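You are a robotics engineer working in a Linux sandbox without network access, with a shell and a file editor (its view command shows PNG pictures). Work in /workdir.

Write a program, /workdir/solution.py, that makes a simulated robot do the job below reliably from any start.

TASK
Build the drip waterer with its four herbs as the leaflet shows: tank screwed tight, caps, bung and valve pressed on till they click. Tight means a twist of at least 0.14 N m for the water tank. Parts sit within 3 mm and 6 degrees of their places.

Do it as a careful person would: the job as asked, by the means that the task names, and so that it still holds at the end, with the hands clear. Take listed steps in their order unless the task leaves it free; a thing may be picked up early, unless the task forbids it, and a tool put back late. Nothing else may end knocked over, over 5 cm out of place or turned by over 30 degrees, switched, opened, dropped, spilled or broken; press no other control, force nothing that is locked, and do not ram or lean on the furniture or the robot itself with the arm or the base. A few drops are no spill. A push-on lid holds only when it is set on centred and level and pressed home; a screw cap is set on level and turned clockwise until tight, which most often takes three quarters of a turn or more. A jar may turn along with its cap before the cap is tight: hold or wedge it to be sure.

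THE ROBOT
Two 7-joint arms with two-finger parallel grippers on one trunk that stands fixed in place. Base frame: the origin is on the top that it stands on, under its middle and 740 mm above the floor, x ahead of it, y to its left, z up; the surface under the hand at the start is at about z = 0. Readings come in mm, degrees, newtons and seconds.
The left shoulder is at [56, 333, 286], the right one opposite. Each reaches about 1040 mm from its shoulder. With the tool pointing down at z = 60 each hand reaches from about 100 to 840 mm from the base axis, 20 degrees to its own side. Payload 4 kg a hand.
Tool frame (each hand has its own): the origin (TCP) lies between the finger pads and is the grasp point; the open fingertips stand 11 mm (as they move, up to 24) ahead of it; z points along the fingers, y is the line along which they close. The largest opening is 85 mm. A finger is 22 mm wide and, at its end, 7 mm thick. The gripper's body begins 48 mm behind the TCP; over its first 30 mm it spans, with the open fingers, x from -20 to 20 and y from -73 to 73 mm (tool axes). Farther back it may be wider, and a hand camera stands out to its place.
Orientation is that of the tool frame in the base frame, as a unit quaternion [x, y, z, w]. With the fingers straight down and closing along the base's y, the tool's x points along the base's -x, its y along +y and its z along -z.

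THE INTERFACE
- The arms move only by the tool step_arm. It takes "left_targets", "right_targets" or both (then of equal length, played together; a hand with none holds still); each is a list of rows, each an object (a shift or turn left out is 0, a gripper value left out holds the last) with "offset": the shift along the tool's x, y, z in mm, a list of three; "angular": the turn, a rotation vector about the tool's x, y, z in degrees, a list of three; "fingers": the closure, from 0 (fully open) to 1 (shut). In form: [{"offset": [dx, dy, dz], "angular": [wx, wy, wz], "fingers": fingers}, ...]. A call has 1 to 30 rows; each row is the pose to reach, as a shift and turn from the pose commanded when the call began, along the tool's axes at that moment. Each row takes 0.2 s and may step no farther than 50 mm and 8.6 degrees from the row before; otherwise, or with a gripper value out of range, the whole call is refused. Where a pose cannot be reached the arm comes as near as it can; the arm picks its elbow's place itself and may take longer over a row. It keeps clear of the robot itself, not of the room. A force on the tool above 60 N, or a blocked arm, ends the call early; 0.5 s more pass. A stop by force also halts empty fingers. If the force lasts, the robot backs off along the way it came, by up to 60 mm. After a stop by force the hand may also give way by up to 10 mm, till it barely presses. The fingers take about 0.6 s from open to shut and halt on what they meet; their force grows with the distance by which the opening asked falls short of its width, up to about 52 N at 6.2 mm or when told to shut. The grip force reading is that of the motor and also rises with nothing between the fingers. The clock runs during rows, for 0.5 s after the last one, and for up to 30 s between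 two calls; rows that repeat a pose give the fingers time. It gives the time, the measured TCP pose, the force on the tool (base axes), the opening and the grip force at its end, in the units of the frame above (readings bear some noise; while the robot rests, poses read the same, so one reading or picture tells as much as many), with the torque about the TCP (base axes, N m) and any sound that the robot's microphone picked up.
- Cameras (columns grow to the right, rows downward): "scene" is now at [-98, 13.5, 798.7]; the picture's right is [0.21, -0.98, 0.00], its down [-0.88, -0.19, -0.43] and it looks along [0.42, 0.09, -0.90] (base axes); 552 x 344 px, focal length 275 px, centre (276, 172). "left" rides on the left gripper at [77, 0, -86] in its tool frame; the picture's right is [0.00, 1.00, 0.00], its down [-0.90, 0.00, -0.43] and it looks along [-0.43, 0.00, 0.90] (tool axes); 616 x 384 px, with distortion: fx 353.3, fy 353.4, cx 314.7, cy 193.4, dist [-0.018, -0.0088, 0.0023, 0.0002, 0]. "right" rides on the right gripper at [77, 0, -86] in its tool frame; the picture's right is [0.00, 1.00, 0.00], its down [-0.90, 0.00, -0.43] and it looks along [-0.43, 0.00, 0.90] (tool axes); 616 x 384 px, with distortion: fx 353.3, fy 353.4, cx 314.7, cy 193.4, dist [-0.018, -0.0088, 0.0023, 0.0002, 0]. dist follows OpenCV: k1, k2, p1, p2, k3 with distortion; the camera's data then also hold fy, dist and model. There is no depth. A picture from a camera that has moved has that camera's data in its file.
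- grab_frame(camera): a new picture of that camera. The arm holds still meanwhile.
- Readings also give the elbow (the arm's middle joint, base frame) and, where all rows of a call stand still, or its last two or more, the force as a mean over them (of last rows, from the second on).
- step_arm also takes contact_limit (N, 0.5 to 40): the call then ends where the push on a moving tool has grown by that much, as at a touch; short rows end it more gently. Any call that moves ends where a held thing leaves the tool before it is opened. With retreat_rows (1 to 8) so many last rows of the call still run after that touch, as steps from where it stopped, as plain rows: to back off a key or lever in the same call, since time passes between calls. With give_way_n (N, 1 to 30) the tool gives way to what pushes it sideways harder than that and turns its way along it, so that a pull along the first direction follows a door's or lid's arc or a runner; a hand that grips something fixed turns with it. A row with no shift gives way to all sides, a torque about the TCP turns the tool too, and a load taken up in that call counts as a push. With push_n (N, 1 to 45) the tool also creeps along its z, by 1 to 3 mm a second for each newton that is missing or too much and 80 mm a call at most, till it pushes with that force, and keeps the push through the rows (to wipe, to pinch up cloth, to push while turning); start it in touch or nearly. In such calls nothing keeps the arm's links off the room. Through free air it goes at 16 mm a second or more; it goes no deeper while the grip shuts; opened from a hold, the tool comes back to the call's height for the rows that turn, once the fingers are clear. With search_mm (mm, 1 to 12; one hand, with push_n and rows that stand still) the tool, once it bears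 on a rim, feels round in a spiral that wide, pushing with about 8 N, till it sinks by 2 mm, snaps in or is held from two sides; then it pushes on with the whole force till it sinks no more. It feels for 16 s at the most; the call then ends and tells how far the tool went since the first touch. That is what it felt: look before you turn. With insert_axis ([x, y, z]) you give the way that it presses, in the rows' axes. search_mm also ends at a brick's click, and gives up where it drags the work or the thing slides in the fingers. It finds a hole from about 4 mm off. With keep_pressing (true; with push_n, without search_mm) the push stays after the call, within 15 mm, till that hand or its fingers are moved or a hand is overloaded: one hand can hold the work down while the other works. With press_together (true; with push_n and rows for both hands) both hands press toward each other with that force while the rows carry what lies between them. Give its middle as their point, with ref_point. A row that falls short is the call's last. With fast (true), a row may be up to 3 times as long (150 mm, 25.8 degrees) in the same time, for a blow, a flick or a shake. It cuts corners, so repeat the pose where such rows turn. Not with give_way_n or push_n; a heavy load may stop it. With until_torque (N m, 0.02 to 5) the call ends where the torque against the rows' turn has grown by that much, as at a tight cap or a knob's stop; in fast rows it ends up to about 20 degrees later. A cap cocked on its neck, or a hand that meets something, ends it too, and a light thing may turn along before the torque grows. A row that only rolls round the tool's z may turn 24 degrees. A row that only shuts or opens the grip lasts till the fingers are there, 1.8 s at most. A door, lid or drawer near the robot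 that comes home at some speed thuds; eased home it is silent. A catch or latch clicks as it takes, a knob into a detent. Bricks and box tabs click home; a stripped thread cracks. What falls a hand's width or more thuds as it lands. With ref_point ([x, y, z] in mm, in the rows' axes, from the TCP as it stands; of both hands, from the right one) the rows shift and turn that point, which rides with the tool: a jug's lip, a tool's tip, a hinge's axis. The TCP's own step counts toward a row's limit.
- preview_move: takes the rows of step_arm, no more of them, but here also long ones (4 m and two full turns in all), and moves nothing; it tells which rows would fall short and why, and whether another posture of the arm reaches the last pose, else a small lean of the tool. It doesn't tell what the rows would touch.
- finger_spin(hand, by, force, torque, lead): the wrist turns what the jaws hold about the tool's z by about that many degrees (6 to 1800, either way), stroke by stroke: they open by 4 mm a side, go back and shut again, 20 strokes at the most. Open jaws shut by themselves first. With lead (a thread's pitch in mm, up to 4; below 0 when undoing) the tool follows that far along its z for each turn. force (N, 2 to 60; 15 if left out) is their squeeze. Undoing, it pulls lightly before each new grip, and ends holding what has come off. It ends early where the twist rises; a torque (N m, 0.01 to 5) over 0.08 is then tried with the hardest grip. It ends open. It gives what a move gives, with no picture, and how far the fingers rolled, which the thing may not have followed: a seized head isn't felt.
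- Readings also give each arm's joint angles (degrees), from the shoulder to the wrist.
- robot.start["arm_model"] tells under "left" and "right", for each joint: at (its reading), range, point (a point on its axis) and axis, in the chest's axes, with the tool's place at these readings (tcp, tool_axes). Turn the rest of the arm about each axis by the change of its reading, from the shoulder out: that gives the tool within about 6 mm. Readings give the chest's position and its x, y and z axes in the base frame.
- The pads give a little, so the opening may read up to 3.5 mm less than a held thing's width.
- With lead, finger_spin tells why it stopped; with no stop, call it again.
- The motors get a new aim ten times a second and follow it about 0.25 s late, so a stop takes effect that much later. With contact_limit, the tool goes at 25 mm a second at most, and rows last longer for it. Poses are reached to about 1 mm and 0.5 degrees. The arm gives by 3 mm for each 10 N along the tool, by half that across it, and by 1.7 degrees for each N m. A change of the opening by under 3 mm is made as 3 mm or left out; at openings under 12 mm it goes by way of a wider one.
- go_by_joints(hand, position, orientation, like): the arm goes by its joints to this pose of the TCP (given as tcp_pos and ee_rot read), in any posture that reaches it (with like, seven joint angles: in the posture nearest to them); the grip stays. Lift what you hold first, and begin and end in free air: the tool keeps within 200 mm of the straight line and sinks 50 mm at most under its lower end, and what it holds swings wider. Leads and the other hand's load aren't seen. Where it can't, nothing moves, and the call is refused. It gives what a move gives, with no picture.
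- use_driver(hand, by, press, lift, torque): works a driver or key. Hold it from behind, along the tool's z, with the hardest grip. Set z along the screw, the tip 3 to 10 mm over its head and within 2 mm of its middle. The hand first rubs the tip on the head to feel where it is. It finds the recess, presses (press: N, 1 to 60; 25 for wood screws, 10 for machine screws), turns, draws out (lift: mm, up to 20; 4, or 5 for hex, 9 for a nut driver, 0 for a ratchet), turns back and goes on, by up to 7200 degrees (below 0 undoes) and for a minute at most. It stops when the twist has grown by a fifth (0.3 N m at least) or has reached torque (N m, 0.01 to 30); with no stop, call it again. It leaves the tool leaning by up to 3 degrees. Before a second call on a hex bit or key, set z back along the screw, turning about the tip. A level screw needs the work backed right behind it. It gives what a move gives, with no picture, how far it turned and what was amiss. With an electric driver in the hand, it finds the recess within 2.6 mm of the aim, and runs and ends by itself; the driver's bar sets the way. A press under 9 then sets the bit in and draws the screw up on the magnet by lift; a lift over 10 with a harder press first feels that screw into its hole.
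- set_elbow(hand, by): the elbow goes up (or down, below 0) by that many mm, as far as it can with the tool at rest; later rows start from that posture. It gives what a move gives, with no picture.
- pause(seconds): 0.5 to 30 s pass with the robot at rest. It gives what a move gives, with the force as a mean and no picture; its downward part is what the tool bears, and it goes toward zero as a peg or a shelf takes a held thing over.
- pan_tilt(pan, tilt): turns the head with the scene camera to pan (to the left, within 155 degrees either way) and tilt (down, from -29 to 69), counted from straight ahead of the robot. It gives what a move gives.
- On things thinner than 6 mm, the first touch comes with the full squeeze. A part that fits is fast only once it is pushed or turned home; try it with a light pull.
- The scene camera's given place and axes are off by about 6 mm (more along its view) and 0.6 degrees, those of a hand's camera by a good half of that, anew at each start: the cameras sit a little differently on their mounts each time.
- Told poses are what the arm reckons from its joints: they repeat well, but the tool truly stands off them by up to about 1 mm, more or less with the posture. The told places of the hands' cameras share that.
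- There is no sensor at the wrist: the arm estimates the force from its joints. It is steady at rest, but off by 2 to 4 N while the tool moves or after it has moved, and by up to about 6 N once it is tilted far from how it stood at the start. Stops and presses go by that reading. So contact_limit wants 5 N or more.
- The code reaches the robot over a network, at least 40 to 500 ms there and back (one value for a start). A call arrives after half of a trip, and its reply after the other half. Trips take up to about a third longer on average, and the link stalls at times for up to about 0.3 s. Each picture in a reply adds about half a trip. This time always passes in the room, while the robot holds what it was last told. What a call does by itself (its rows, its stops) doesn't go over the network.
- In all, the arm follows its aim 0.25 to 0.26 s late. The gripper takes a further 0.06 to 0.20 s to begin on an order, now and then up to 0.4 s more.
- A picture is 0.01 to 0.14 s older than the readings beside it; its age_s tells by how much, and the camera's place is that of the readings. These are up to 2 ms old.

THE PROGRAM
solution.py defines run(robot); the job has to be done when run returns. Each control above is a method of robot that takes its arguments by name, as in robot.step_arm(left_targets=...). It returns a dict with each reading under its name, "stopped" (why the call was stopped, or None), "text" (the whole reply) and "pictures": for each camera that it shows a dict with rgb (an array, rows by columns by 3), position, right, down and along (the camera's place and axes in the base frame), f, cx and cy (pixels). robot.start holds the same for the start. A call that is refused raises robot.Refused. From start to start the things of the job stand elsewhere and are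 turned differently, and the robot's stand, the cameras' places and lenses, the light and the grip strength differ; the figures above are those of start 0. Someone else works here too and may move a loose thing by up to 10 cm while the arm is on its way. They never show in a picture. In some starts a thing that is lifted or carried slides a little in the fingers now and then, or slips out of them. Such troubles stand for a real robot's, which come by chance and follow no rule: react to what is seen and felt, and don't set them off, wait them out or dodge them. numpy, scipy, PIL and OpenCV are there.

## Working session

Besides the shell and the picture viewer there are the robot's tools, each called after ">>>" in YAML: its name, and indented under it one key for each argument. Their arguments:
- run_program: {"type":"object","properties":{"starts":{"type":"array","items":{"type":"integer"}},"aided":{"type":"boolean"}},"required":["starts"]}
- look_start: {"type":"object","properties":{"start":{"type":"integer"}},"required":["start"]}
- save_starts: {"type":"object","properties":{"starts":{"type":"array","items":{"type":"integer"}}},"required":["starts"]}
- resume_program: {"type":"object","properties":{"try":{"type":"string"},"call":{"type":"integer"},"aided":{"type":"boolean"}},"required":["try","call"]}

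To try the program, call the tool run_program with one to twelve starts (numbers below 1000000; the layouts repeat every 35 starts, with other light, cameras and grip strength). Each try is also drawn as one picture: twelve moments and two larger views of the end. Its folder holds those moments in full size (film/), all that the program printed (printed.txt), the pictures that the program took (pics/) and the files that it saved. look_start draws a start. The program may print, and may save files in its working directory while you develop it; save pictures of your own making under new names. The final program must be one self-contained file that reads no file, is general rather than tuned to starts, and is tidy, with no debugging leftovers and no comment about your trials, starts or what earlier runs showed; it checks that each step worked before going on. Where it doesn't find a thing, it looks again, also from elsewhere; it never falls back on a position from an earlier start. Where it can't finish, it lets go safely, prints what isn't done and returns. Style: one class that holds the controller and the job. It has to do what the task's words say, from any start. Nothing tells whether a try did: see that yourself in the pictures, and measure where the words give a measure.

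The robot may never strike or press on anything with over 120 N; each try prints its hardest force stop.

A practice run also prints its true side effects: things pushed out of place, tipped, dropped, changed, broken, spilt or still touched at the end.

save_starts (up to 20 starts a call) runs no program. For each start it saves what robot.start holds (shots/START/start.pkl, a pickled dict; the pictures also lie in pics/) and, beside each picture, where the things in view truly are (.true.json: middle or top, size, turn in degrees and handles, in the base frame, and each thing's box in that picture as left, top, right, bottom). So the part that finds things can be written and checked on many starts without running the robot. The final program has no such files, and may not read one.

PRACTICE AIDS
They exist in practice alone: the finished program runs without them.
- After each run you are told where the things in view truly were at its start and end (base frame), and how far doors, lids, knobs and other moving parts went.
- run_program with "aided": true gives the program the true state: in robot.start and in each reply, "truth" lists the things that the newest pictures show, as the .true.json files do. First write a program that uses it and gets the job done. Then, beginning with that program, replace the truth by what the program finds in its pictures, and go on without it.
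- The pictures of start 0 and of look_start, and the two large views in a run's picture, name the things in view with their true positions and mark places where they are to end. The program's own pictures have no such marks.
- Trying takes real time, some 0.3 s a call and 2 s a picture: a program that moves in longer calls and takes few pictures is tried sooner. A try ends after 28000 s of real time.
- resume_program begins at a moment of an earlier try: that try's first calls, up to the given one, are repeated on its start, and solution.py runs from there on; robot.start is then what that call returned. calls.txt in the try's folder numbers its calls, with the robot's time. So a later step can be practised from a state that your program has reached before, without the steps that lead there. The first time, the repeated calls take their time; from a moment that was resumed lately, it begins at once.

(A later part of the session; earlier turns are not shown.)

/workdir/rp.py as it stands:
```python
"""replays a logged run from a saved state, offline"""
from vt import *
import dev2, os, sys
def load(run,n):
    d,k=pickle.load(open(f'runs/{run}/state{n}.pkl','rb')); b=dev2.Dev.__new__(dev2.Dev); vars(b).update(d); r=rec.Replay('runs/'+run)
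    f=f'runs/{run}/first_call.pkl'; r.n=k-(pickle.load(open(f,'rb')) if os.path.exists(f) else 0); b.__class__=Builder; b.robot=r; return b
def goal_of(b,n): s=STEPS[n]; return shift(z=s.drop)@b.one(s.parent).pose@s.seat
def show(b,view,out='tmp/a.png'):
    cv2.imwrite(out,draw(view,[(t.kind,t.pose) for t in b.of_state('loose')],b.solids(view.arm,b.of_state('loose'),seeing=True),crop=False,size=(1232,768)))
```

```bash
cd /workdir && cat src/f_find.py src/g_handle.py
```

```text
    # ---------------------------------------------------------------------- finding

    def update(self, thing, pose):
        """Gives a thing a new pose; what sits on it goes along."""
        for child in self.things:
            if child.parent is thing:
                self.update(child, pose @ inverse(thing.pose) @ child.pose)
        thing.pose = pose

    def fit(self, view, thing, spread, frame=None, reach=3.0):
        looks = [(view, self.solids(view.arm, [thing], seeing=True))]
        return align(looks, thing.kind, thing.pose, spread, frame, reach)

    def colours(self, view, past):
        """The evidence in a picture, where it shows this kit's bay past the given things."""
        solids = self.solids(view.arm, past, seeing=True)
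        return evidence(view, open_pixels(view, solids, self.one("bench").pose))

    def find_fixture(self, kind, guess, distances, slack, swivel, past):
        """Finds a large thing within slack mm and swivel degrees of a guessed pose, looking past known things."""
        best, tools = None, []
        for _ in range(3):
            view = self.look_at(guess[:3, 3], distances, avoid=tools)
            if view:
                tools.append(self.tool(view.arm))
                maps, pose = self.colours(view, past), guess
                for room, turns in ((slack, range(-swivel, swivel + 1, 3)), (15, np.arange(-2, 2.1, 0.5))):
                    found = match(view, maps, kind, [pose @ turn(z=by) for by in turns], room, size=160)
                    pose = found.pose
                found.view = view
                best = found if best is None or found.quality > best.quality else best
                if found.quality > 0.5 and found.shown > 0.8:
                    break
        if best is None or best.quality < 0.25:
            raise RuntimeError(f"the {kind} wasn't found")
        return best

    def find_leaflet(self, pose):
        """Finds the leaflet near a guessed pose, from a picture of each of its ends."""
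        views = (self.look_at(end, (540, 620)) for end in apply(pose, grid([0], [-140, 140], [0])))
        looks = [(view, self.colours(view, [])["paper"]) for view in views if view]
        for pitch, swivel in ((12, 2), (2.5, 0.5)):
            steps = grid(*np.outer([pitch, pitch, swivel], range(-9, 10)))
            poses = pose @ np.array([twist([x, y, 0, 0, 0, by]) for x, y, by in steps])
            scores = sum(leaflet_edges(*look, poses, gap) for look in looks for gap in (pitch, 2 * pitch))
            pose = poses[np.argmax(scores)]
        if np.max(scores) < 0.4:
            raise RuntimeError("the leaflet wasn't found")
        return pose

    def find_base(self, centre):
        """Sweeps the bench outward from a point till the base shows, and gives its pose but for quarter turns."""
        for view in self.sweep(self.bay_cells(), centre, (520, 600)):
            maps = self.colours(view, self.of_state("loose"))
            for place in patches(view, maps, "base")[:2]:
                found = recognise(view, maps, "base", *place[:2], 70)
                if found.shown > 0.7 and found.quality > 0.5:
                    return found.pose
        raise RuntimeError("the base wasn't found")

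    def measure_base(self):
        """Measures the base from close by, and tells its sides apart by the drain hole."""
        base, tools, holes = self.one("base"), [], np.zeros(4)
        for _ in range(4):
            view = self.look_at(base.pose[:3, 3] + 25 * UP, (280, 340), avoid=tools)
            if view:
                tools.append(self.tool(view.arm))
                fit = self.fit(view, base, [8, 8, 0, 0, 0, 3], reach=12)
                if fit.support > 0.45:
                    base.pose, solids = fit.pose, self.solids(view.arm, [base], seeing=True)
                    turns = [base.pose @ turn(z=by) for by in (0, 90, 180, 270)]
                    holes += [hollow(view, solids, pose @ DRAIN @ shift(z=28.5), 5.9) for pose in turns]
                    if np.diff(np.sort(holes))[-1] > 0.25:
                        base.pose = turns[np.argmax(holes)]
                        return
        raise RuntimeError("the base's drain wasn't found")

    def find_rack(self, guess):
        """Finds the rack, and with it the post that stands in it."""
        found = self.find_fixture("rack", guess, (400, 480), 110, 9, [self.one("rack")])
        rack = self.one("rack") or self.add("rack", found.pose, "fixed")
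        self.update(rack, found.pose)
        if not self.one("post"):
            self.add("post", rack.pose @ POST_IN_RACK, "loose").parent = rack
        self.update(rack, self.fit(found.view, rack, [3, 3, 0, 0, 0, 1], reach=4).pose)

    def strays(self):
        """The known parts that lie plainly on the bench."""
        return [thing for thing in self.of_state("loose") if not thing.parent and not thing.perched]

    def remember(self, view, thing):
        thing.looks = [(view, self.solids(view.arm, [thing], seeing=True))] + [
            look for look in thing.looks if look[0] is not view][:2]

    def spot(self, view, sure=None):
        """Brings the list of loose parts, but for a sure one, up to date with a picture; the better view counts."""
        known = [thing for thing in self.strays() if thing is not sure]
        maps, eye = self.colours(view, known), view.camera[:3, 3]
        known = [thing for thing in known if framed(view, project(view, middle(thing.kind, thing.pose)[None]), 0)[0]]
        for thing in known:
            seen = match(view, maps, thing.kind, [thing.pose], 0)
            thing.shown = seen.shown
            if 2.5 * seen.quality > seen.shown < 0.7:  # the bit that shows mustn't be taken for something else
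                erase(view, maps, thing.kind, thing.pose)
        placed = [thing.kind for thing in self.things if thing.parent]
        kinds = [kind for kind, form in SHAPES.items() if form.count > placed.count(kind)]
        for found in sightings(view, maps, kinds, [(thing.kind, middle(thing.kind, thing.pose)) for thing in known]):
            body = gather([(found.pose, piece) for piece in SHAPES[found.kind].pieces])
            there = [thing for thing in self.strays()
                     if gaps(middle(thing.kind, thing.pose)[None, None], np.zeros(1), body).min() < 8]
            distance = np.linalg.norm(middle(found.kind, found.pose) - eye) / found.shown ** 3
            for thing in there:
                thing.shown = 0
            if all(distance / found.quality < 1.2 * old.range / old.quality and old is not sure for old in there):
                same = next((thing for thing in there if thing.kind == found.kind), None)
                same = same or self.add(found.kind, found.pose, "loose")
                same.pose, same.range, same.quality = same_turn(same, found.pose), distance, found.quality
                self.forget(*(thing for thing in there if thing is not same))
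                self.remember(view, same)
        self.forget(*(thing for thing in known if thing.shown > 0.8
                      and np.linalg.norm(thing.pose[:3, 3] - eye) < max(330, 0.9 * thing.range)
                      and self.fit(view, thing, [2, 2, 0, 0, 0, 3], reach=3).support < 0.7))

    def loose(self, kind):
        return [thing for thing in self.of_state("loose") if thing.kind == kind]

    def missing(self, kind):
        return sum(thing.kind == kind for thing in self.things) < SHAPES[kind].count

    def unexplained(self, view):
        """The evidence in a picture but for the known parts, with the base and the rack taken as ground."""
        base, rack, bench = (self.one(kind) for kind in ("base", "rack", "bench"))
        valid, beside = (open_pixels(view, self.solids(view.arm, past, seeing=True), bench.pose)
                         for past in ([base, rack], [rack]))
        return evidence(view, valid, valid & ~beside)

    def examine(self, kind, place):
        """Looks from two sides at what may be a part that has fallen onto or against something."""
        looks, maps, tools = [], [], []
        for _ in range(3):
            view = self.look_at(place, (240, 300), avoid=tools) if len(looks) < 2 else None
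            if view:
                tools.append(self.tool(view.arm))
                self.spot(view)
                if not self.missing(kind):
                    return
                colours = self.unexplained(view)
                if match(view, colours, kind, tumbled(kind, place, 30), SHAPES[kind].size + 15).quality > 0.3:
                    looks.append((view, self.solids(view.arm, [self.one("base"), self.one("rack")], seeing=True)))
                    maps.append(colours)
        if len(looks) == 2:
            fit = perch(looks, maps, kind, place)
            self.note(f"perched {middle(kind, fit.pose)} {angle(fit.pose[:3, 2], UP):.0f} support {fit.support:.2f}")
            if fit.support > SEEN:
                thing = self.add(kind, fit.pose, "loose")
                thing.perched, thing.looks, thing.range = True, looks, 300.0

    def search(self, kind, centre):
        """Sweeps the bench outward from a point till all parts of this kind are known."""
        for thing in self.strays():
            thing.range = 1000.0
        for distances in ((400, 480), (330, 380)):
            tried = []
            for view in self.sweep(np.vstack([self.bay_cells(), self.bay_cells(level=25)]), centre, distances):
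                self.spot(view)
                maps = self.unexplained(view)
                for place in patches(view, maps, kind):
                    found = match(view, maps, kind, tumbled(kind, place + 16 * UP, 30), SHAPES[kind].size + 15)
                    place = middle(kind, found.pose)
                    if self.missing(kind) and found.quality > 0.4 and all(cdist([place], [old]) > 40 for old in tried):
                        tried.append(place)
                        self.examine(kind, place)
                if not self.missing(kind):
                    return

    def survey(self):
        """Finds the bench, what stands on it and all parts, keeping above whatever isn't seen yet."""
        self.find_bench()
        bench = self.one("bench")
        tall, low = (self.add(kind, bench.pose, "unseen") for kind in ("tall things", "low things"))
        for arm in self.arms.values():
            self.glide(arm, shift(z=max(0, 370 - self.tool(arm)[2, 3])) @ self.tool(arm), opening=85)
        leaflet = self.find_leaflet(bench.pose @ LEAFLET_ON_BENCH)
        self.add("leaflet", leaflet, "fixed")
        self.forget(tall)
        self.find_rack(bench.pose @ RACK_ON_BENCH)
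        low.pose = shift(z=-80) @ bench.pose
        self.add("base", self.find_base(leaflet[:3, 3] - [240, 30, 0]), "fixed")
        self.measure_base()
        for view in self.sweep(self.bay_cells(), self.one("base").pose[:3, 3], (430, 520)):
            self.spot(view)
            if all(sum(part.quality > 0.6 for part in self.loose(kind)) >= SHAPES[kind].count for kind in SHAPES):
                break
        self.forget(low)

    def confirm(self, view, thing):
        """Measures a loose part from close by; tells whether it is still there."""
        if thing.parent:
            fit = self.fit(view, thing, [1.5, 1.5, 0, 0, 0, 0.3], reach=4)
            if fit.support > SEEN:
                thing.pose = fit.pose
            elif thing.parent.kind == "rack":
                self.find_rack(thing.parent.pose)
            else:
                self.forget(thing)
            return fit.support > SEEN
        self.remember(view, thing)
        if thing.perched:
            fit = align(thing.looks, thing.kind, thing.pose, [2, 2, 2, 4, 4, 4])
            thing.pose = fit.pose
            if self.fit(view, thing, [1, 1, 1, 1, 1, 1]).support < 0.4:
                self.forget(thing)
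            return any(thing is each for each in self.things)
        maps = self.colours(view, self.strays())
        fit = settle(thing.looks, maps, thing.kind, thing.pose)
        if fit.support > 0.75 and thing.kind != "tank":  # a tank's long sides fit anywhere along them
            thing.pose, thing.range = same_turn(thing, fit.pose), np.linalg.norm((fit.pose - view.camera)[:3, 3])
            self.spot(view, thing)
            return True
        self.spot(view)
        if any(thing is each for each in self.things):
            fit = settle(thing.looks, maps, thing.kind, thing.pose)
            if fit.support > 0.4:
                thing.pose = same_turn(thing, fit.pose)
                return True
            self.forget(thing)
        return False

    def inspect(self, thing):
        """Goes to a part and measures it anew; tells whether it is still there."""
        view = self.look_at(middle(thing.kind, thing.pose), (240, 300))
        return not view or self.confirm(view, thing)

    # --------------------------------------------------------------------- handling

    def tipping(self, kind, goal):
        """The move by which a seat gives way when a part is pressed on: under a cap, the cross tips."""
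        out = unit((goal - self.one("base").pose)[:3, 3] * [1, 1, 0]) * (kind == "cap")
        return np.r_[6 * out, 11 * np.cross(UP, out)]

    def pressing(self, kind, goal):
        """The same as a motion of the whole room, with some to spare."""
        at = shift(*goal[:3, 3])
        return at @ twist(1.2 * self.tipping(kind, goal)) @ shift(z=-15 * (kind == "cap")) @ inverse(at)

    def descents(self, arm, width, ends, rise, solids, slant=False, then=np.eye(4)):
        """Postures for coming down to any of the tool poses round a part, with the opening to use."""
        found = None
        for opening, extra in ((width + 15, 0), (width + 7, 6)):
            hands = self.hand_balls(opening), self.hand_balls(width)
            more = self.options(arm, withdrawn(ends, rise, slant), ends, hands, solids, then=then)
            if more:
                more.cost, more.opening = more.cost + extra, np.full(len(more.cost), opening)
                found = join([found, more])
            if found and found.cost.min() < 6:
                break
        return found

    def plan(self, arm, thing, goal, seated, now=False):
        """Ways for an arm to pick a part up such that it can then set it down at the goal."""
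        kind, pose, solids = thing.kind, thing.pose, self.solids(arm, [thing], now=now)
        form, then, slants, ways = SHAPES[kind], self.pressing(kind, goal) if seated else np.eye(4), [], []
        for lean, roll in itertools.product([0] if seated and kind == "tank" else range(-165, 181, 15), (0, 15, 30)):
            froms, tos = spun(kind, pose, lean, roll), spun(kind, goal, lean, roll if goal is pose else 0)
            if len(froms) and len(tos):
                tilt = max(angle((poses[0] @ pointing(0, lean))[:3, 2], -UP) for poses in (froms, tos))
                if tilt < angle(pose[:3, 2], goal[:3, 2]) + (47 if seated else 65):
                    blind = 22 * seated * np.exp(-((lean + 52) / 28) ** 2)  # the fingers would hide the seat
                    slants.append((tilt / 3 + roll + blind, lean, froms, tos))
        for grasp in form.grasps[:1 if seated else None]:
            for cost, lean, froms, tos in sorted(slants, key=lambda each: each[0]):
                if any(way.cost.min() < cost + 8 for way in ways):
                    break
                high = seated or kind == "cross"  # held any lower, the cross's arms wedge on the fingers
                floors = [above_bench(froms[0]), (UP, form.reach) if high else above_bench(tos[0])]
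                grip, share = hold(kind, grasp, lean, floors)
                picks = share > 0.3 and self.descents(arm, grasp[2], froms @ grip, HOVER, solids, not thing.parent)
                places = picks and self.descents(arm, grasp[2], tos @ grip, 50, solids, then=then)
                if places:
                    onward = (self.duration(picks.joints, places.joints) + places.cost).min(1)
                    picks.cost += cost + onward + 25 * (1 - share)
                    picks.spins, picks.grips = inverse(pose) @ froms[picks.index], np.tile(grip, (len(onward), 1, 1))
                    picks.widths = np.full(len(onward), grasp[2])
                    ways.append(picks)
            if ways:
                break
        return join(ways)

    def reach(self, arm, ways):
        if not ways:
            return None
        ways.cost += self.duration(self.joints(arm), ways.joints)[0]
        return self.travel(arm, ways)

    def pick(self, arm, thing, goal, seated):
        """Looks at a part from close by and lifts it; tells whether it is then in the hand."""
        self.engage(arm)
        ways = self.plan(arm, thing, goal, seated, now=True)
        if ways:
            ways.cost += 5 * thing.misses[arm.hand] * self.random.random(len(ways.cost))
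        best = self.reach(arm, ways)
        thing.misses[arm.hand] += PATIENCE if best is None else 1
        if best is None:
            return False
        width = ways.widths[best]
        if self.opening(arm) < width + 25:
            self.set_fingers(arm, 85)
        hover, view = self.tool(arm), self.picture(arm)
        if not self.confirm(view, thing):
            return False
        end = thing.pose @ ways.spins[best] @ ways.grips[best]
        high, lower, low = (withdrawn(end, HOVER - way, not thing.parent) for way in (0, 10, 20))
        off = untwist(inverse(hover) @ high)
        room = self.hand_gaps(end[None], self.hand_balls(ways.opening[best]), self.solids(arm, [thing]))
        if np.linalg.norm(off[:3]) > 20 or np.linalg.norm(off[3:]) > 12 or room.min() < -0.5:
            return False
        self.glide(arm, lower, low, opening=ways.opening[best])
        if not self.glide(arm, end, pace=15, contact_limit=8)["stopped"] or self.tool(arm)[2, 3] < end[2, 3] + 1.5:
            self.set_fingers(arm, width - SHAPES[thing.kind].squeeze)
            if abs(self.opening(arm) - width + 0.5) < 2.2:
                rest = untwist(inverse(self.tool(arm)) @ end) * [1, 0, 1, 0, 1, 0]
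                self.held = Record(arm=arm, thing=thing, width=width, grip=twist(rest) @ inverse(ways.grips[best]))
                thing.state, thing.parent, thing.perched, thing.looks = "held", None, False, []
            else:
                self.set_fingers(arm, ways.opening[best])
        self.glide(arm, high, pace=15)
        return bool(self.held)

    def carry(self, goal, rise, onto=None):
        """Brings the held part to rise above the goal; tells the part's turn there and how far to open.

        It is best if the thing that it goes onto is in sight, and if the jaws lie along the axis that it tips about.
        """
        arm, thing, grip = self.held.arm, self.held.thing, self.held.grip
        self.engage(arm)
        poses = spun(thing.kind, goal, np.degrees(np.arctan2(grip[2, 0], -grip[2, 2])))
        then = self.pressing(thing.kind, goal) if onto else np.eye(4)
        ways = self.descents(arm, self.held.width, poses @ inverse(grip), rise, self.solids(arm), then=then)
        if ways and onto:
            points = apply(onto.pose, SHAPES[onto.kind].points[::5])
            shown = in_sight(shift(z=rise) @ poses @ inverse(grip), points, self.held.width)
            askew = np.abs(poses[:, :3, 1] @ unit(self.tipping(thing.kind, goal)[:3]))
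            ways.cost += 20 * (askew + np.exp(-shown / 0.1))[ways.index]
        best = self.reach(arm, ways)
        return None if best is None else (inverse(goal) @ poses[ways.index[best]], ways.opening[best])

    def fit_held(self, view, grip, spread):
        """Fits the held part, starting from a pose in the tool."""
        tool, thing = self.tool(self.held.arm), self.held.thing
        thing.pose = tool @ grip
        return self.fit(view, thing, spread, tool @ shift(z=fingertip(self.held.width) - 12))

    def measure_held(self, view):
        """Measures how the part lies in the fingers; tells whether it has slid, which has to fit clearly better."""
        held, tool = self.held, self.tool(self.held.arm)
        stayed = self.fit_held(view, held.grip, [0.8, 0.8, 0.5, 0.3, 0.6, 0.3])
        starts = [shift(z=z) for z in range(-8, 13, 4)] + [shift(x=x) for x in (-8, -4, 4, 8)]
        fits = [self.fit_held(view, start @ held.grip, [3, 0.8, 3, 0.3, 4, 0.3]) for start in starts]
        pads = inverse(tool @ shift(z=fingertip(held.width) - 12))
        slides = np.array([untwist(pads @ fit.pose @ inverse(pads @ tool @ held.grip)) for fit in fits])
        scores = [fit.support for fit in fits] - 0.015 * np.linalg.norm(slides * np.repeat([1, 0.7], 3), axis=1)
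        slid = stayed.support < 0.72 and max(scores) > max(stayed.support + 0.05, 0.4)
        if slid or stayed.support > 0.48:
            held.grip = inverse(tool) @ (fits[np.argmax(scores)] if slid else stayed).pose
        held.thing.pose = tool @ held.grip
        return slid

    def let_go(self, arm, opening, rise):
        self.held = None
        self.set_fingers(arm, opening)
        self.glide(arm, shift(z=rise) @ self.tool(arm), pace=12)

    def put_down(self, toward, *chosen):
        """Sets the held part on the bench: at a chosen pose, or else at a clearing, if need be on its end."""
        arm, thing = self.held.arm, self.held.thing
        spare = (self.clearings(thing, toward, tilts) for tilts in (SHAPES[thing.kind].lays, [0]))
        for goal in itertools.chain(chosen, *spare):
            there = self.carry(goal, 50)
            if there:
                self.measure_held(self.picture(arm))
                end = goal @ there[0] @ inverse(self.held.grip)
                self.glide(arm, shift(z=10) @ end, shift(z=-1) @ end, pace=10, contact_limit=5)
                thing.pose, thing.state, thing.range = goal, "loose", 1000.0
                self.let_go(arm, there[1], HOVER)
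                return
        raise RuntimeError(f"there is no place to put the {thing.kind} down")
```

```bash
cd /workdir && cat src/h_job.py; cat dev2.py dev5.py final.py build.py
```

```text
    # --------------------------------------------------------------------- fetching

    def choose(self, things, goal, seated):
        """The cheapest pair of an arm and one of the parts for a move to the goal, with its cost; or None."""
        pairs = []
        for thing, arm in itertools.product(things, sorted(self.arms.values(), key=self.handover)):
            extra = self.handover(arm) + 8 * max(0, thing.misses[arm.hand] - 1)
            extra += 200 * (seated and any(arm.hand in amiss for amiss in self.amiss))
            if thing.misses[arm.hand] < PATIENCE and all(cost > extra + 15 for cost, _, _ in pairs):
                ways = self.plan(arm, thing, goal, seated)
                if ways:
                    pairs.append((ways.cost.min() + extra + 30 * (1 - thing.quality), arm, thing))
        return min(pairs, key=lambda pair: pair[0], default=None)

    def room_at(self, places, thing):
        """How much room a hand would have round a part at these places on the bench."""
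        bench = self.one("bench")
        above = gaps(places[:, None] + 200 * UP, np.zeros(1), self.solids(without=[thing], now=False)).min(1)
        beside = gaps(places[:, None] + 30 * UP, np.zeros(1), self.solids(without=[thing, bench], now=False)).min(1)
        inside = apply(inverse(bench.pose), places)[:, :2]
        return np.min([above - 60, beside, np.minimum(inside - BAY[0], BAY[1] - inside).min(1)], axis=0)

    def clearings(self, thing, goal, tilts):
        """Yields poses with these tilts at roomy places for a part on its way to the goal, the handiest first."""
        cells = self.bay_cells(25)
        scores = np.minimum(self.room_at(cells, thing), 90) - cdist(cells, [goal[:3, 3], thing.pose[:3, 3]]).sum(1) / 20
        for _ in range(12):
            place = cells[np.argmax(scores)]
            scores[np.linalg.norm(cells - place, axis=1) < 90] = -np.inf
            for tilt in tilts:
                for heading in range(0, 360 if tilt else 1, 90):
                    yield resting(thing.kind, tilt, heading, *place[:2])

    def onward(self, thing, pose, goal):
        """What it would cost to bring a part from this pose to the goal, if need be by standing it up."""
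        start, misses = thing.pose, thing.misses
        thing.pose, thing.misses = pose, dict.fromkeys(HANDS, 0)
        way, extra = self.choose([thing], goal, True), 0
        if not way and pose[2, 2] < 0.9 and 0 in SHAPES[thing.kind].lays:
            upright = resting(thing.kind, 0, 0, *middle(thing.kind, pose)[:2])
            way, extra = self.choose([thing], upright, False), 60 + self.onward(thing, upright, goal)
        thing.pose, thing.misses = start, misses
        return way[0] + extra if way else 1000

    def grippable(self, thing):
        return any(thing.misses[arm.hand] < PATIENCE and self.plan(arm, thing, thing.pose, False)
                   for arm in self.arms.values())

    def relay(self, thing, goal=None):
        """Moves or turns a part on the bench, such that it can then go to the goal; tells if there is a way."""
        plans, toward = [], thing.pose if goal is None else goal
        for pose in self.clearings(thing, toward, SHAPES[thing.kind].lays) if self.grippable(thing) else []:
            there = self.choose([thing], pose, False)
            if there:
                plans.append((there[0] + (0 if goal is None else self.onward(thing, pose, goal)), there[1], pose))
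            costs = sorted(plan[0] for plan in plans if plan[0] < 1000)
            if len(costs) > 7 or (costs and costs[0] < 70 + 10 * len(costs)):
                break
        if plans:
            _, arm, pose = min(plans, key=lambda plan: plan[0])
            if self.pick(arm, thing, pose, False):
                self.put_down(toward, pose)
                thing.misses = dict.fromkeys(HANDS, 0)
        return bool(plans)

    def make_room(self, thing):
        """Frees a part that can't be gripped, by a push or by moving a neighbour; tells if there is a way."""
        def apart(other):
            return np.linalg.norm((middle(other.kind, other.pose) - middle(thing.kind, thing.pose))[:2])

        neighbours = sorted((other for other in self.strays() if 0 < apart(other) < 110), key=apart)
        return (not thing.parent and self.nudge(thing)) or any(self.relay(other) for other in neighbours)

    def shoves(self, thing, way):
        """Poses of the shut hand, with its tips on the bench, from which it can push a part along a way."""
        hand, centre = self.hand_balls(0), middle(thing.kind, thing.pose) * [1, 1, 0]
        tools = np.array([turn(z=a) @ turn(y=tilt) @ pointing(yaw, 0) for a, tilt in [(0, 0)] + list(
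            itertools.product(range(0, 360, 45), (20, 38, 55))) for yaw in range(0, 360, 90)])
        tips = apply(tools, grid([-PAD_HALF, PAD_HALF], [-7, 7], [fingertip(0)]))
        tools[:, :3, 3] = centre - tips.mean(1) * [1, 1, 0] + (1.5 - tips[..., 2:].min(1)) * UP
        tools = np.vstack([shift(*aside * np.cross(UP, unit(way))) @ tools for aside in (0, 9, -9)])
        body = gather([(thing.pose, piece) for piece in SHAPES[thing.kind].pieces])
        behind = np.arange(len(tools))
        while len(behind):
            tools[behind, :3, 3] -= 2.5 * unit(way)
            behind = behind[self.hand_gaps(tools[behind], hand, body).min(1) < 3]
        solids = self.solids(without=[thing], now=False)
        for move in (0 * way, 0.3 * way, 0.6 * way, way, way + 50 * UP):
            tools = tools[self.hand_gaps(shift(*move) @ tools, hand, solids).min(1) > 1] if len(tools) else tools
        return tools

    def nudge(self, thing):
        """Pushes a part that can't be gripped a little way toward more room; tells if there is a way."""
        ways, hand = 60 * unit(circle(1, 0, 24)), self.hand_balls(0)
        centre, (inner, radii) = middle(thing.kind, thing.pose), balls(SHAPES[thing.kind].pieces)
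        passed = apply(thing.pose, inner) + np.linspace(0, ways, 5).reshape(-1, 1, 3)
        free = gaps(passed, radii, self.solids(without=[thing, self.one("bench")], now=False)).min(1).reshape(5, -1)
        scores = self.room_at(centre * [1, 1, 0] + 1.5 * ways, thing) + 10 * self.random.random(len(ways))
        for way in ways[[k for k in np.argsort(-scores) if free[1:, k].min() > min(free[0, k], 3) - 1.5][:12]]:
            tools = self.shoves(thing, way)
            for arm in sorted(self.arms.values(), key=self.handover) if len(tools) else []:
                solids = self.solids(arm, now=False)
                found = self.options(arm, withdrawn(tools, HOVER), tools, (hand, hand), solids)
                if found:
                    last, good = self.follow(arm, found.joints, shift(*way) @ tools[found.index], 6)
                    found.cost += angle(tools[found.index, :3, 2], -UP) / 4
                    found.cost[~good | (self.arm_gaps(arm, last, solids) < 12)] = np.inf
                if found and np.isfinite(found.cost.min()):
                    self.engage(arm)
                    self.set_fingers(arm, 0)
                    best = self.reach(arm, found)
                    if best is not None:
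                        self.shove(arm, thing, tools[found.index[best]], way)
                        return True
        return False

    def shove(self, arm, thing, start, way):
        """Comes down behind a part, pushes it along, and looks where it has got to."""
        hover = self.tool(arm)
        self.glide(arm, withdrawn(start, 25), pace=20)
        if not self.glide(arm, start, pace=5, contact_limit=6)["stopped"] or self.tool(arm)[2, 3] < start[2, 3] + 2:
            self.glide(arm, shift(*way + UP) @ self.tool(arm), pace=5, contact_limit=10)
            thing.pose = shift(*0.8 * (self.tool(arm) - start)[:3, 3] * [1, 1, 0]) @ thing.pose
        self.glide(arm, shift(*-5 * unit(way)) @ self.tool(arm), withdrawn(self.tool(arm), 40), hover, pace=15)
        thing.range, thing.misses, thing.looks = 1000.0, dict.fromkeys(HANDS, 0), []
        self.inspect(thing)

    def fetch(self, kind, goal):
        """Gets a part of this kind into a hand, held such that it can go to the goal."""
        for _ in range(12):
            places = {} if self.loose(kind) else {kind: goal[:3, 3]}
            places, self.lost = {**places, **{thing.kind: thing.pose[:3, 3] for thing in self.lost}}, []
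            for wanted, place in places.items():
                if self.missing(wanted):
                    self.search(wanted, place * [1, 1, 0])
            things = [thing for thing in self.loose(kind) if thing.parent or thing.perched] or self.loose(kind)
            if not things:
                raise LookupError(f"no {kind} was found")
            best = self.choose(things, goal, True)
            thing = best[2] if best else things[self.random.integers(len(things))]
            if best:
                if self.pick(best[1], thing, goal, True):
                    return
            elif thing.range > 340 and not thing.parent:
                self.inspect(thing)
                thing.range = min(thing.range, 340)
            elif not self.relay(thing, goal) and not self.make_room(thing):
                thing.misses = dict.fromkeys(HANDS, 0)
                raise RuntimeError(f"the {kind} is out of reach")
        raise RuntimeError(f"no {kind} could be picked up")

    # ---------------------------------------------------------------------- fitting

    def push(self, arm, force, move=np.zeros(6), **extra):
        """Presses straight down, while the tool makes a move that is given in the base's axes."""
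        axes = self.tool(arm)[:3, :3]
        rows = [{"offset": list(share * move[:3] @ axes), "angular": list(share * move[3:] @ axes)}
                for share in (0.25, 0.5, 0.75, 1, 1, 1)]
        return self.command("step_arm", **{arm.hand + "_targets": rows}, push_n=force, insert_axis=list(-axes[2]),
                            **extra)

    def locate(self, view, thing):
        """Measures a piece of the waterer anew, by what bears it if it is hidden; None if it isn't where it was.

        The cross and what it bears can rock on the post; that tilt is in the pose given, but isn't kept.
        """
        frame, rock = shift(*middle(thing.kind, thing.pose)), {"base": 0, "cross": 1.2}.get(thing.kind, 0.4)
        if thing.kind != "post":
            fit = self.fit(view, thing, [2, 2, 0.7, rock, rock, 0.7 * SHAPES[thing.kind].square], frame, reach=4)
            if fit.support > SEEN:
                self.update(thing, frame @ twist(fit.change * [1, 1, 0, 0, 0, 1]) @ inverse(frame) @ thing.pose)
                return fit.pose
        seen = self.locate(view, thing.parent) if thing.parent else None
        return None if seen is None else seen @ inverse(thing.parent.pose) @ thing.pose

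    def insert(self, step, parent, spin):
        """Lowers the held part into its seat; tells what was amiss, if anything."""
        arm, thing = self.held.arm, self.held.thing
        firm = step.parent != "cross" or step.fixing == "screw"

        def left():
            return thing.pose[2, 3] - (parent.pose @ step.seat)[2, 3]

        for attempt, aside in enumerate((0, 0, 2.5, -2.5)):
            view = self.picture(arm)
            if self.measure_held(view) and SHAPES[thing.kind].size < 30 and "has slid" not in self.amiss:
                return "has slid"
            seen = self.locate(view, parent)
            if seen is None and "finds no seat" not in self.amiss:
                return "finds no seat"
            end = (parent.pose if seen is None else seen) @ step.seat @ spin @ inverse(self.held.grip)
            end = shift(*aside * np.cross(UP, end[:3, 1])) @ end
            self.glide(arm, shift(z=step.depth + 4) @ end, pace=10)
            self.glide(arm, shift(z=step.drop - 1.5) @ end, pace=3, contact_limit=6)
            self.note(f"left {left():.1f}")
            if firm and left() > 1.5:
                self.push(arm, 12, **({"search_mm": 3} if attempt and left() > step.entry + 1 else {}))
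                self.note(f"pushed, left {left():.1f}")
            if left() < step.entry:
                return None
            self.glide(arm, shift(z=step.depth + 20) @ end, pace=4)
        return "doesn't go in"

    def press(self, arm, thing, forces):
        """Pushes harder and harder, tipping along with the seat, till a snap has been heard; then eases off."""
        move = self.tipping(thing.kind, thing.pose)
        self.push(arm, 12, move)
        for force in forces:
            if "snap" not in self.heard:
                self.push(arm, force)
                self.note(f"pressed {force}")
        self.push(arm, 6, -move)
        self.note("eased")

    def press_on_top(self, arm, thing):
        """Presses a part home with the shut fingertips."""
        tool, top = self.tool(arm), apply(thing.pose, UP[None] * SHAPES[thing.kind].points.max(0))[0]
        low = np.clip(-5 * tool[2, 0], -1, 1) * PAD_HALF
        end = shift(*top - apply(tool, np.array([[low, 0, fingertip(0)]]))[0]) @ tool
        self.glide(arm, shift(z=12) @ end, pace=10, opening=0)
        self.glide(arm, shift(z=-6) @ end, pace=3, contact_limit=6)
        self.press(arm, thing, (25, 35, 45, 45))
        self.glide(arm, shift(z=15) @ end, tool, pace=10)

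    def screw(self, arm):
        """Turns the held part; tells whether it has got tight.  If it jams at once, it is undone again."""
        self.held, width, rolled, tight = None, self.held.width, 0, False
        while not tight and rolled < 3600:
            reply = self.command("finger_spin", hand=arm.hand, by=900, force=20, torque=TIGHT, lead=PITCH)
            rolled, tight = rolled + max(reply["fingers rolled"], 30), "torque asked" in (reply["stopped"] or "")
        self.note(f"spun {rolled}")
        if tight and rolled < 270:
            self.command("finger_spin", hand=arm.hand, by=-rolled - 90, force=20, lead=-PITCH)
        elif tight:
            self.square_up(arm, width)
        return tight and rolled >= 270

    def square_up(self, arm, width):
        """Turns the cross, by the tight tank between the fingers, to the middle of its play on the post."""
        view, base, cross = self.picture(arm), self.one("base"), self.one("cross")
        self.locate(view, base)
        self.locate(view, cross)
        askew = np.clip((untwist(inverse(base.pose) @ cross.pose)[5] + 45) % 90 - 45, -2.5, 2.5)
        self.note(f"askew {askew:.1f}")
        if abs(askew) > 0.7:
            self.set_fingers(arm, width - SHAPES["tank"].squeeze)
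            self.glide(arm, self.tool(arm) @ turn(z=askew))
            self.update(cross, cross.pose @ turn(z=-askew))

    def sits(self, arm, thing):
        """Tells whether a part shows in its seat, from here or else from two more places."""
        view, tools = self.picture(arm), []
        for _ in range(3):
            if view:
                fit = self.fit(view, thing, [1.5, 1.5, 3, 1.5, 1.5, 0.5 * SHAPES[thing.kind].square], reach=5)
                if fit.support > SEEN:
                    return True
                tools.append(self.tool(view.arm))
            view = self.look_at(middle(thing.kind, thing.pose), (220, 280), avoid=tools)
        return False

    def install(self, step):
        """Carries out one step of the leaflet."""
        parent = self.one(step.parent)
        goal = shift(z=step.drop) @ parent.pose @ step.seat
        if not self.held:
            self.fetch(step.kind, goal)
        arm, thing = self.held.arm, self.held.thing
        there = self.carry(goal, step.depth - step.drop + 20, parent)
        self.heard, fast, amiss = "", not step.fixing, None
        try:
            amiss = self.insert(step, parent, there[0]) if there else f"can't get there in the {arm.hand} hand"
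            if not amiss and step.fixing == "press":
                self.press(arm, thing, (20, 27, 34, 40, 45))
            elif not amiss and step.fixing == "screw":
                fast = self.screw(arm)
        except RuntimeError:
            if self.held:
                raise
            self.things.append(thing)  # it has left the fingers over its seat, and may have got there
            self.fumbled = None
        if amiss:
            self.amiss.append(amiss)
            if amiss != "finds no seat":
                self.put_down(goal)
            if amiss == "finds no seat" or self.amiss.count("doesn't go in") == 2:
                self.find_again(arm)
            raise RuntimeError(f"the {thing.kind} {amiss}")
        thing.pose, thing.parent, thing.state = parent.pose @ step.seat @ there[0], parent, "seated"
        self.let_go(arm, there[1], 60)
        if not self.sits(arm, thing):
            self.forget(thing)
            raise RuntimeError(f"the {thing.kind} isn't in its seat")
        if step.fixing == "press":
            if "snap" not in self.heard:
                self.press_on_top(arm, thing)
            fast = "snap" in self.heard
        if not fast:
            thing.state, thing.misses = "loose", dict.fromkeys(HANDS, 0)
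            raise RuntimeError(f"the {thing.kind} isn't fast in its seat")

    def find_again(self, arm):
        """Finds the waterer, as far as it is built, after it may have been moved."""
        base, built = self.one("base"), self.of_state("seated")
        self.glide(arm, shift(z=60) @ self.tool(arm))
        SHAPES["waterer"] = shape([moved(piece, inverse(base.pose) @ thing.pose)
                                   for thing in [base] + built for piece in SHAPES[thing.kind].pieces])
        self.update(base, self.find_fixture("waterer", base.pose, (540, 620), 130, 45, [base] + built).pose)
        tools = []
        for spread, reach in (([8, 8, 0, 0, 0, 3], 10), ([2, 2, 0, 0, 0, 0.7], 4)):
            view = self.look_at(base.pose[:3, 3] + 25 * UP, (320, 400, 480), avoid=tools)
            if view:
                tools.append(self.tool(view.arm))
                fit = self.fit(view, base, spread, reach=reach)
                if fit.support > SEEN:
                    self.update(base, fit.pose)

    def back_off(self):
        """Takes the hand away from where a part slipped out of it."""
        arm, self.fumbled = self.fumbled, None
        self.glide(arm, withdrawn(self.tool(arm), 60), contact_limit=10)
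        self.set_fingers(arm, 85)

    def achieve(self, step):
        """Tries a step till it is done."""
        self.amiss = []
        for _ in range(8):
            try:
                if self.fumbled:
                    self.back_off()
                return self.install(step)
            except RuntimeError as trouble:
                print(f"Trying again, as {trouble}.")
        raise RuntimeError(f"the {step.kind} couldn't be fitted")

    def finish(self):
        """Puts down what is still held and takes both hands away."""
        if self.held:
            self.put_down(self.held.thing.pose)
        for arm in self.arms.values():
            if not arm.parked:
                self.park(arm)

    def work(self, steps):
        steps = list(steps)
        try:
            if not self.things:
                self.survey()
            while steps:
                self.achieve(steps[0])
                del steps[0]
        except (RuntimeError, LookupError, self.robot.Refused) as trouble:
            print(f"Stopped, as {trouble}. Not fitted: {', '.join(step.kind for step in steps)}.")
        try:
            self.finish()
        except (RuntimeError, self.robot.Refused) as trouble:
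            print(f"The hands aren't put away, as {trouble}.")
        return not steps


def run(robot):
    Builder(robot).work(STEPS)
"""dev harness: logs estimates against truth, saves states for resuming"""
from main import *
import main, pickle, os, sys, time, traceback
from rec import Rec
np.set_printoptions(precision=1,suppress=True,linewidth=220)
NAMES={'waterer base':'base','square post':'post','pipe cross':'cross','potted herb':'herb','dripper':'dripper','tank strainer':'strainer','tank lid':'lid','dripper cap':'cap','water tank':'tank','drain bung':'bung','air valve':'valve'}
def truth_list(r):
    T=r.get('truth') or []
    return T['things'] if isinstance(T,dict) else T
class Dev(Builder):
    truth={}
    def picture(s,arm=None):
        v=Builder.picture(s,arm); s.truth={'truth':s.robot.last.get('truth')}; v.n=s.robot.n; return v
    def true(s,kind,near):
        T=[t for t in truth_list(s.truth) if NAMES.get(t['name'])==kind]
        return min(T,key=lambda t:np.linalg.norm(np.array(t['centre'])-near)) if T else None
    def fit(s,view,thing,spread,frame=None,reach=3.0):
        f=Builder.fit(s,view,thing,spread,frame,reach); who=sys._getframe(1).f_code.co_name
        c=middle(thing.kind,f.pose); t=s.true(thing.kind,c)
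        pickle.dump(Record(n=view.n,who=who,kind=thing.kind,state=thing.state,pose=thing.pose,spread=spread,frame=frame,reach=reach,fit=f,solids=s.solids(view.arm,[thing],seeing=True),camera=view.camera,hand=view.arm.hand,tool=s.tool(view.arm),opening=s.opening(view.arm),true=t),FF); FF.flush()
        if who!='fit_held' or spread[0]<1: print(f'  [{view.n}] {who} {thing.kind} sup {f.support:.2f} n {f.count} ch',f.change,'at',c,'err',t and (c-t['centre']),t and (t['yaw'],t['tilt']))
        return f
    def measure_held(s,view):
        g=s.held.grip; r=Builder.measure_held(s,view); th=s.held.thing; c=middle(th.kind,th.pose); t=s.true(th.kind,c)
        print(f'  [{view.n}] held {th.kind}','SLID' if r else 'slide',untwist(s.held.grip@inverse(g)),'err',t and (c-t['centre']),t and t['tilt']); return r
    def note(s,text):
        r=s.readings; h=(s.held.arm.hand if s.held else s.lasthand); print('   ',text,'| t',r['time_s'],h,r[h+'_tcp_pos'],'F',r[h+'_wrist_force'],'M',r[h+'_moment'],'o',r[h+'_opening'])
    def pick(s,arm,thing,goal,seated):
        s.lastkind=thing.kind; print('  pick',arm.hand,thing.kind,middle(thing.kind,thing.pose),'seated' if seated else ('to',goal[:3,3],goal[:3,2])); r=Builder.pick(s,arm,thing,goal,seated)
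        print('   picked',r,'o',s.opening(arm),'tilt %.0f'%angle(s.tool(arm)[:3,2],-UP)); return r
    def find_bench(b):
        Builder.find_bench(b); b.command('pan_tilt',pan=0,tilt=-29); b.robot.grab_frame(camera='scene')
    def search(b,kind,centre):
        print('  search',kind,centre,'call',b.robot.n); b.sought=[]; Builder.search(b,kind,centre); t=b.things[-1]; c=middle(t.kind,t.pose); T=b.true(kind,c)
        if b.missing(kind): print('  NOT FOUND',kind,b.robot.n,'seen',b.sought[-1:]); r=(kind,'unfound',b.sought[-1:])
        else: print('  FOUND',t.kind,c,round(angle(t.pose[:3,2],UP)),'perched' if t.perched else '','true',T and (T['centre'],T['tilt']),b.robot.n); r=(kind,T and (T['centre'][2],T['tilt']),'P'*t.perched)
        b.drops=getattr(b,'drops',[])+[r]
    def spot(b,view,sure=None):
        Builder.spot(b,view,sure)
        for t in truth_list(b.truth):
            k=NAMES.get(t['name'])
            if k and hasattr(b,'sought') and all(np.linalg.norm(middle(k,x.pose)-t['centre'])>12 for x in b.things if x.kind==k): b.sought.append((k,t['centre'],t['tilt'],view.n))
    def examine(b,kind,place): print('  examine',kind,place,b.robot.n); Builder.examine(b,kind,place)
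    def achieve(b,step):
        try: Builder.achieve(b,step)
        except LookupError: traceback.print_exc(limit=-2,file=sys.stdout); raise
    def survey(b):
        Builder.survey(b); print('things',[(t.kind,round(float(t.quality),2)) for t in b.things if t.quality<0.6],len(b.things),'bench',b.one('bench').pose[:2,3]-b.one('post').pose[:2,3])
    def shove(s,arm,t,st,way): print(f'  nudge {t.kind} {arm.hand} {middle(t.kind,t.pose)[:2].round()} by {way[:2].round()} tool {st[:3,2].round(1)}'); return Builder.shove(s,arm,t,st,way)
    def engage(s,arm):
        s.lasthand=arm.hand; return Builder.engage(s,arm)
    def install(s,step):
        n=next(k for k,x in enumerate(STEPS) if x is step)
        print('==',n,step.kind,'call',s.robot.n,'t',s.readings['time_s'],'cpu %.0f'%time.process_time())
        if not os.path.exists(f'state{n}.pkl'):
            d={k:v for k,v in vars(s).items() if k not in('robot','truth')}; d['readings']={k:v for k,v in s.readings.items() if k!='pictures'}
            d['lost']=[]; keep=[t.looks for t in s.things]
            for t in s.things: t.looks=[]
            pickle.dump((d,s.robot.n),open(f'state{n}.pkl','wb'))
            for t,l in zip(s.things,keep): t.looks=l
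        s.reached=n; return Builder.install(s,step)
    def back_off(s):
        print('  DROP',s.lastkind,'tool',s.tool(s.fumbled)[:3,3],'call',s.robot.n,'dt %.1f'%(s.readings['time_s']-s.lifted),'base',s.one('base').pose[:2,3]); Builder.back_off(s)
    def set_fingers(s,arm,opening):
        r=Builder.set_fingers(s,arm,opening)
        if sys._getframe(1).f_code.co_name=='pick': s.lifted=s.readings['time_s']
        return r
    def verdict(b):
        p=b.one('base').pose[:3,3]; b.command('pan_tilt',pan=float(np.degrees(np.arctan2(p[1],p[0]+120))),tilt=55); T=truth_list(b.robot.grab_frame(camera='scene'))
        b.command('pan_tilt',pan=0,tilt=-29); [b.robot.grab_frame(camera=c) for c in ('scene','left','right')]
        base=[t for t in T if NAMES.get(t['name'])=='base']
        if not base: return 'no truth'
        B=shift(*base[0]['centre'][:2])@turn(z=base[0]['yaw']); Z=dict(bung=31,herb=58,post=91,cross=169,dripper=168,cap=189,tank=228,strainer=276,lid=299,valve=317); bad=[]; worst=0
        for t in T:
            k=NAMES.get(t['name'])
            if k in Z:
                c=apply(inverse(B),np.array([t['centre']]))[0]; r=np.abs(c[:2])-58*(k in('herb','dripper','cap')) if k!='bung' else np.array([np.linalg.norm(c[:2])-78,0])
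                e=np.linalg.norm(np.r_[r,c[2]-Z[k]]); worst=max(worst,e)
                if e>2.9 or t['tilt']>4: bad.append((k,np.r_[r,c[2]-Z[k]].round(1).tolist(),t['tilt']))
                if k=='cross': bad.append(('turn',round((t['yaw']-base[0]['yaw']+45)%90-45)))
        return f'{len(T)} worst {worst:.1f} {bad}'
def run(robot,resume=None,last=99,Dev=Dev):
    global FF
    FF=open('fits.pkl','wb'); out=sys.stdout; sys.stdout=open('log.txt','w',buffering=1); ok=False; b=Dev.__new__(Dev); b.reached=-1; err=''
    try:
        if resume:
            d,n=pickle.load(open(f'/workdir/runs/{resume[0]}/state{resume[1]}.pkl','rb')); b.amiss=[]; b.lost=[]; b.fumbled=None; vars(b).update(d); [vars(t).setdefault('perched',False) for t in b.things]; b.robot=Rec(robot); b.robot.n=b.robot.n0=n; first=resume[1]
            pickle.dump(n,open('first_call.pkl','wb'))
        else:
            b.__init__(Rec(robot)); first=0
        ok=b.work(STEPS[first:last]); err=b.verdict() if ok else ''
    except Exception as e:
        traceback.print_exc(file=sys.stdout); err=repr(e)[:200]
    sys.stdout=out; print('ok' if ok else 'FAILED',b.reached,err,getattr(b,'drops',''))
"""the whole job with a deliberate drop late in the carry of chosen steps"""
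import dev2
from dev2 import *
class Dropper(Dev):
    when=None; steps=()
    def drop(b,to):
        arm=b.held.arm; b.when=None; T=b.tool(arm); d=(np.array(to)-T[:3,3])@T[:3,:3]; o=max(0,1-(b.held.width+6)/85); w=b.held.width
        b.robot.step_arm(**{arm.hand+'_targets':[{'offset':list(d*(k+1)/5),'fingers':o} for k in range(5)]})
        b.set_fingers(arm,max(0,w-9)); print('  not dropped')
    def carry(b,goal,rise,onto=None):
        n=b.reached
        if onto and n in b.steps and n not in b.done:
            b.done.add(n); b.when=b.rng.uniform(-40,260); b.goal=goal[:3,3]
        r=Builder.carry(b,goal,rise,onto)
        if b.when is not None: b.drop(b.tool(b.held.arm)[:3,3]+[3,3,0])
        return r
    def command(b,name,**k):
        if name=='go_by_joints' and b.held and b.when is not None and b.held.arm.hand==k['hand'] and np.linalg.norm((k['position']-b.goal)[:2])+40<b.when and np.linalg.norm(k['position']-b.tool(b.held.arm)[:3,3])<200: b.drop(k['position'])
        return Builder.command(b,name,**k)
    def achieve(b,step):
        if not hasattr(b,'done'): b.done=set(); b.rng=np.random.default_rng(int(abs(b.robot.start['left_tcp_pos'][0])*10)+b.seed)
        try: Dev.achieve(b,step)
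        except (LookupError,RuntimeError) as e:
            print('  GAVE UP',e); b.drops=getattr(b,'drops',[])+[('gave up',b.reached)]
            if step.kind in('post','cross','tank','strainer','lid') or b.held: raise
            b.forget(*[t for t in b.loose(step.kind) if t.perched]); b.lost=[]
def run(robot,steps,seed=0,**k):
    Dropper.steps=steps; Dropper.seed=seed; dev2.run(robot,Dev=Dropper,**k)
import re, subprocess
subprocess.run(['python3','/workdir/build.py'])
s=open('/workdir/main.py').read()
s=re.sub(r'\n *self\.note\(.*\)(?=\n)','',s)
s=s.replace("""            if not self.things:
                self.survey()
""","""            self.survey()
""").replace("        return not steps\n","")
assert 'note(' not in s and max(map(len,s.split('\n')))<=120
compile(s,'s','exec'); open('/workdir/solution.py','w').write(s); print(len(s.split('\n')),'lines')
import glob
open('/workdir/main.py','w').write(''.join(open(f).read() for f in sorted(glob.glob('/workdir/src/*.py'))))
```

```bash
cd /workdir && cat ed.py && cat t88.py && ls tmp/perch | head -50 | tr '\n' ' '
```

```text
def sub(path, old, new):
    path='/workdir/'+path; s=open(path).read(); assert s.count(old)==1,(path,old,s.count(old)); open(path,'w').write(s.replace(old,new))
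def between(path, a, b, new):
    path='/workdir/'+path; s=open(path).read(); i=s.index(a); j=s.index(b,i) if b else len(s); open(path,'w').write(s[:i]+new+s[j:])
from rp import *
import glob,time
ims=[]
for f in sorted(glob.glob('tmp/perch/'+(sys.argv[1] if len(sys.argv)>1 else '')+'*.pkl')):
    kind,place,L,M,T=pickle.load(open(f,'rb')); M=[{k:np.float32(v) for k,v in m.items()} for m in M]
    q=[round(float(match(v,m,kind,tumbled(kind,place,30),SHAPES[kind].size+15).quality),2) for (v,_),m in zip(L,M)]
    if len(L)<2: print(f[10:-4],kind,q,T and T['centre']); continue
    t0=time.time(); fit=perch(L[:2],M[:2],kind,place); c=middle(kind,fit.pose); tilt=angle(fit.pose[:3,2],UP); e=T and np.linalg.norm(c-T['centre'])
    print(f[10:-4],kind,q,'sup %.2f'%fit.support,'ang %.0f'%angle(*[v.camera[:3,3]-c for v,_ in L[:2]]),T and (c-T['centre']).round(),round(tilt),T and T['tilt'],'%.1fs'%(time.time()-t0))
    if not T or e>3.5 or abs(tilt-T['tilt'])>8: ims+=[label(draw(v,[(kind,fit.pose)],s,size=(240,200),pad=20),f[19:-4]) for v,s in L[:2]]
if ims: mont(ims[:30],'tmp/a.png',6)
039_start65_238.pkl 039_start65_291.pkl 039_start65_333.pkl 039_start65_497.pkl 039_start65_508.pkl 039_start65_81.pkl 039_start86_180.pkl 039_start86_218.pkl 039_start86_291.pkl 039_start86_429.pkl 039_start86_451.pkl 039_start86_98.pkl 039_start93_122.pkl 039_start93_210.pkl 039_start93_332.pkl 039_start93_402.pkl 039_start93_608.pkl 039_start93_669.pkl 039_start93_697.pkl 039_start93_795.pkl 039_start93_90.pkl 
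```

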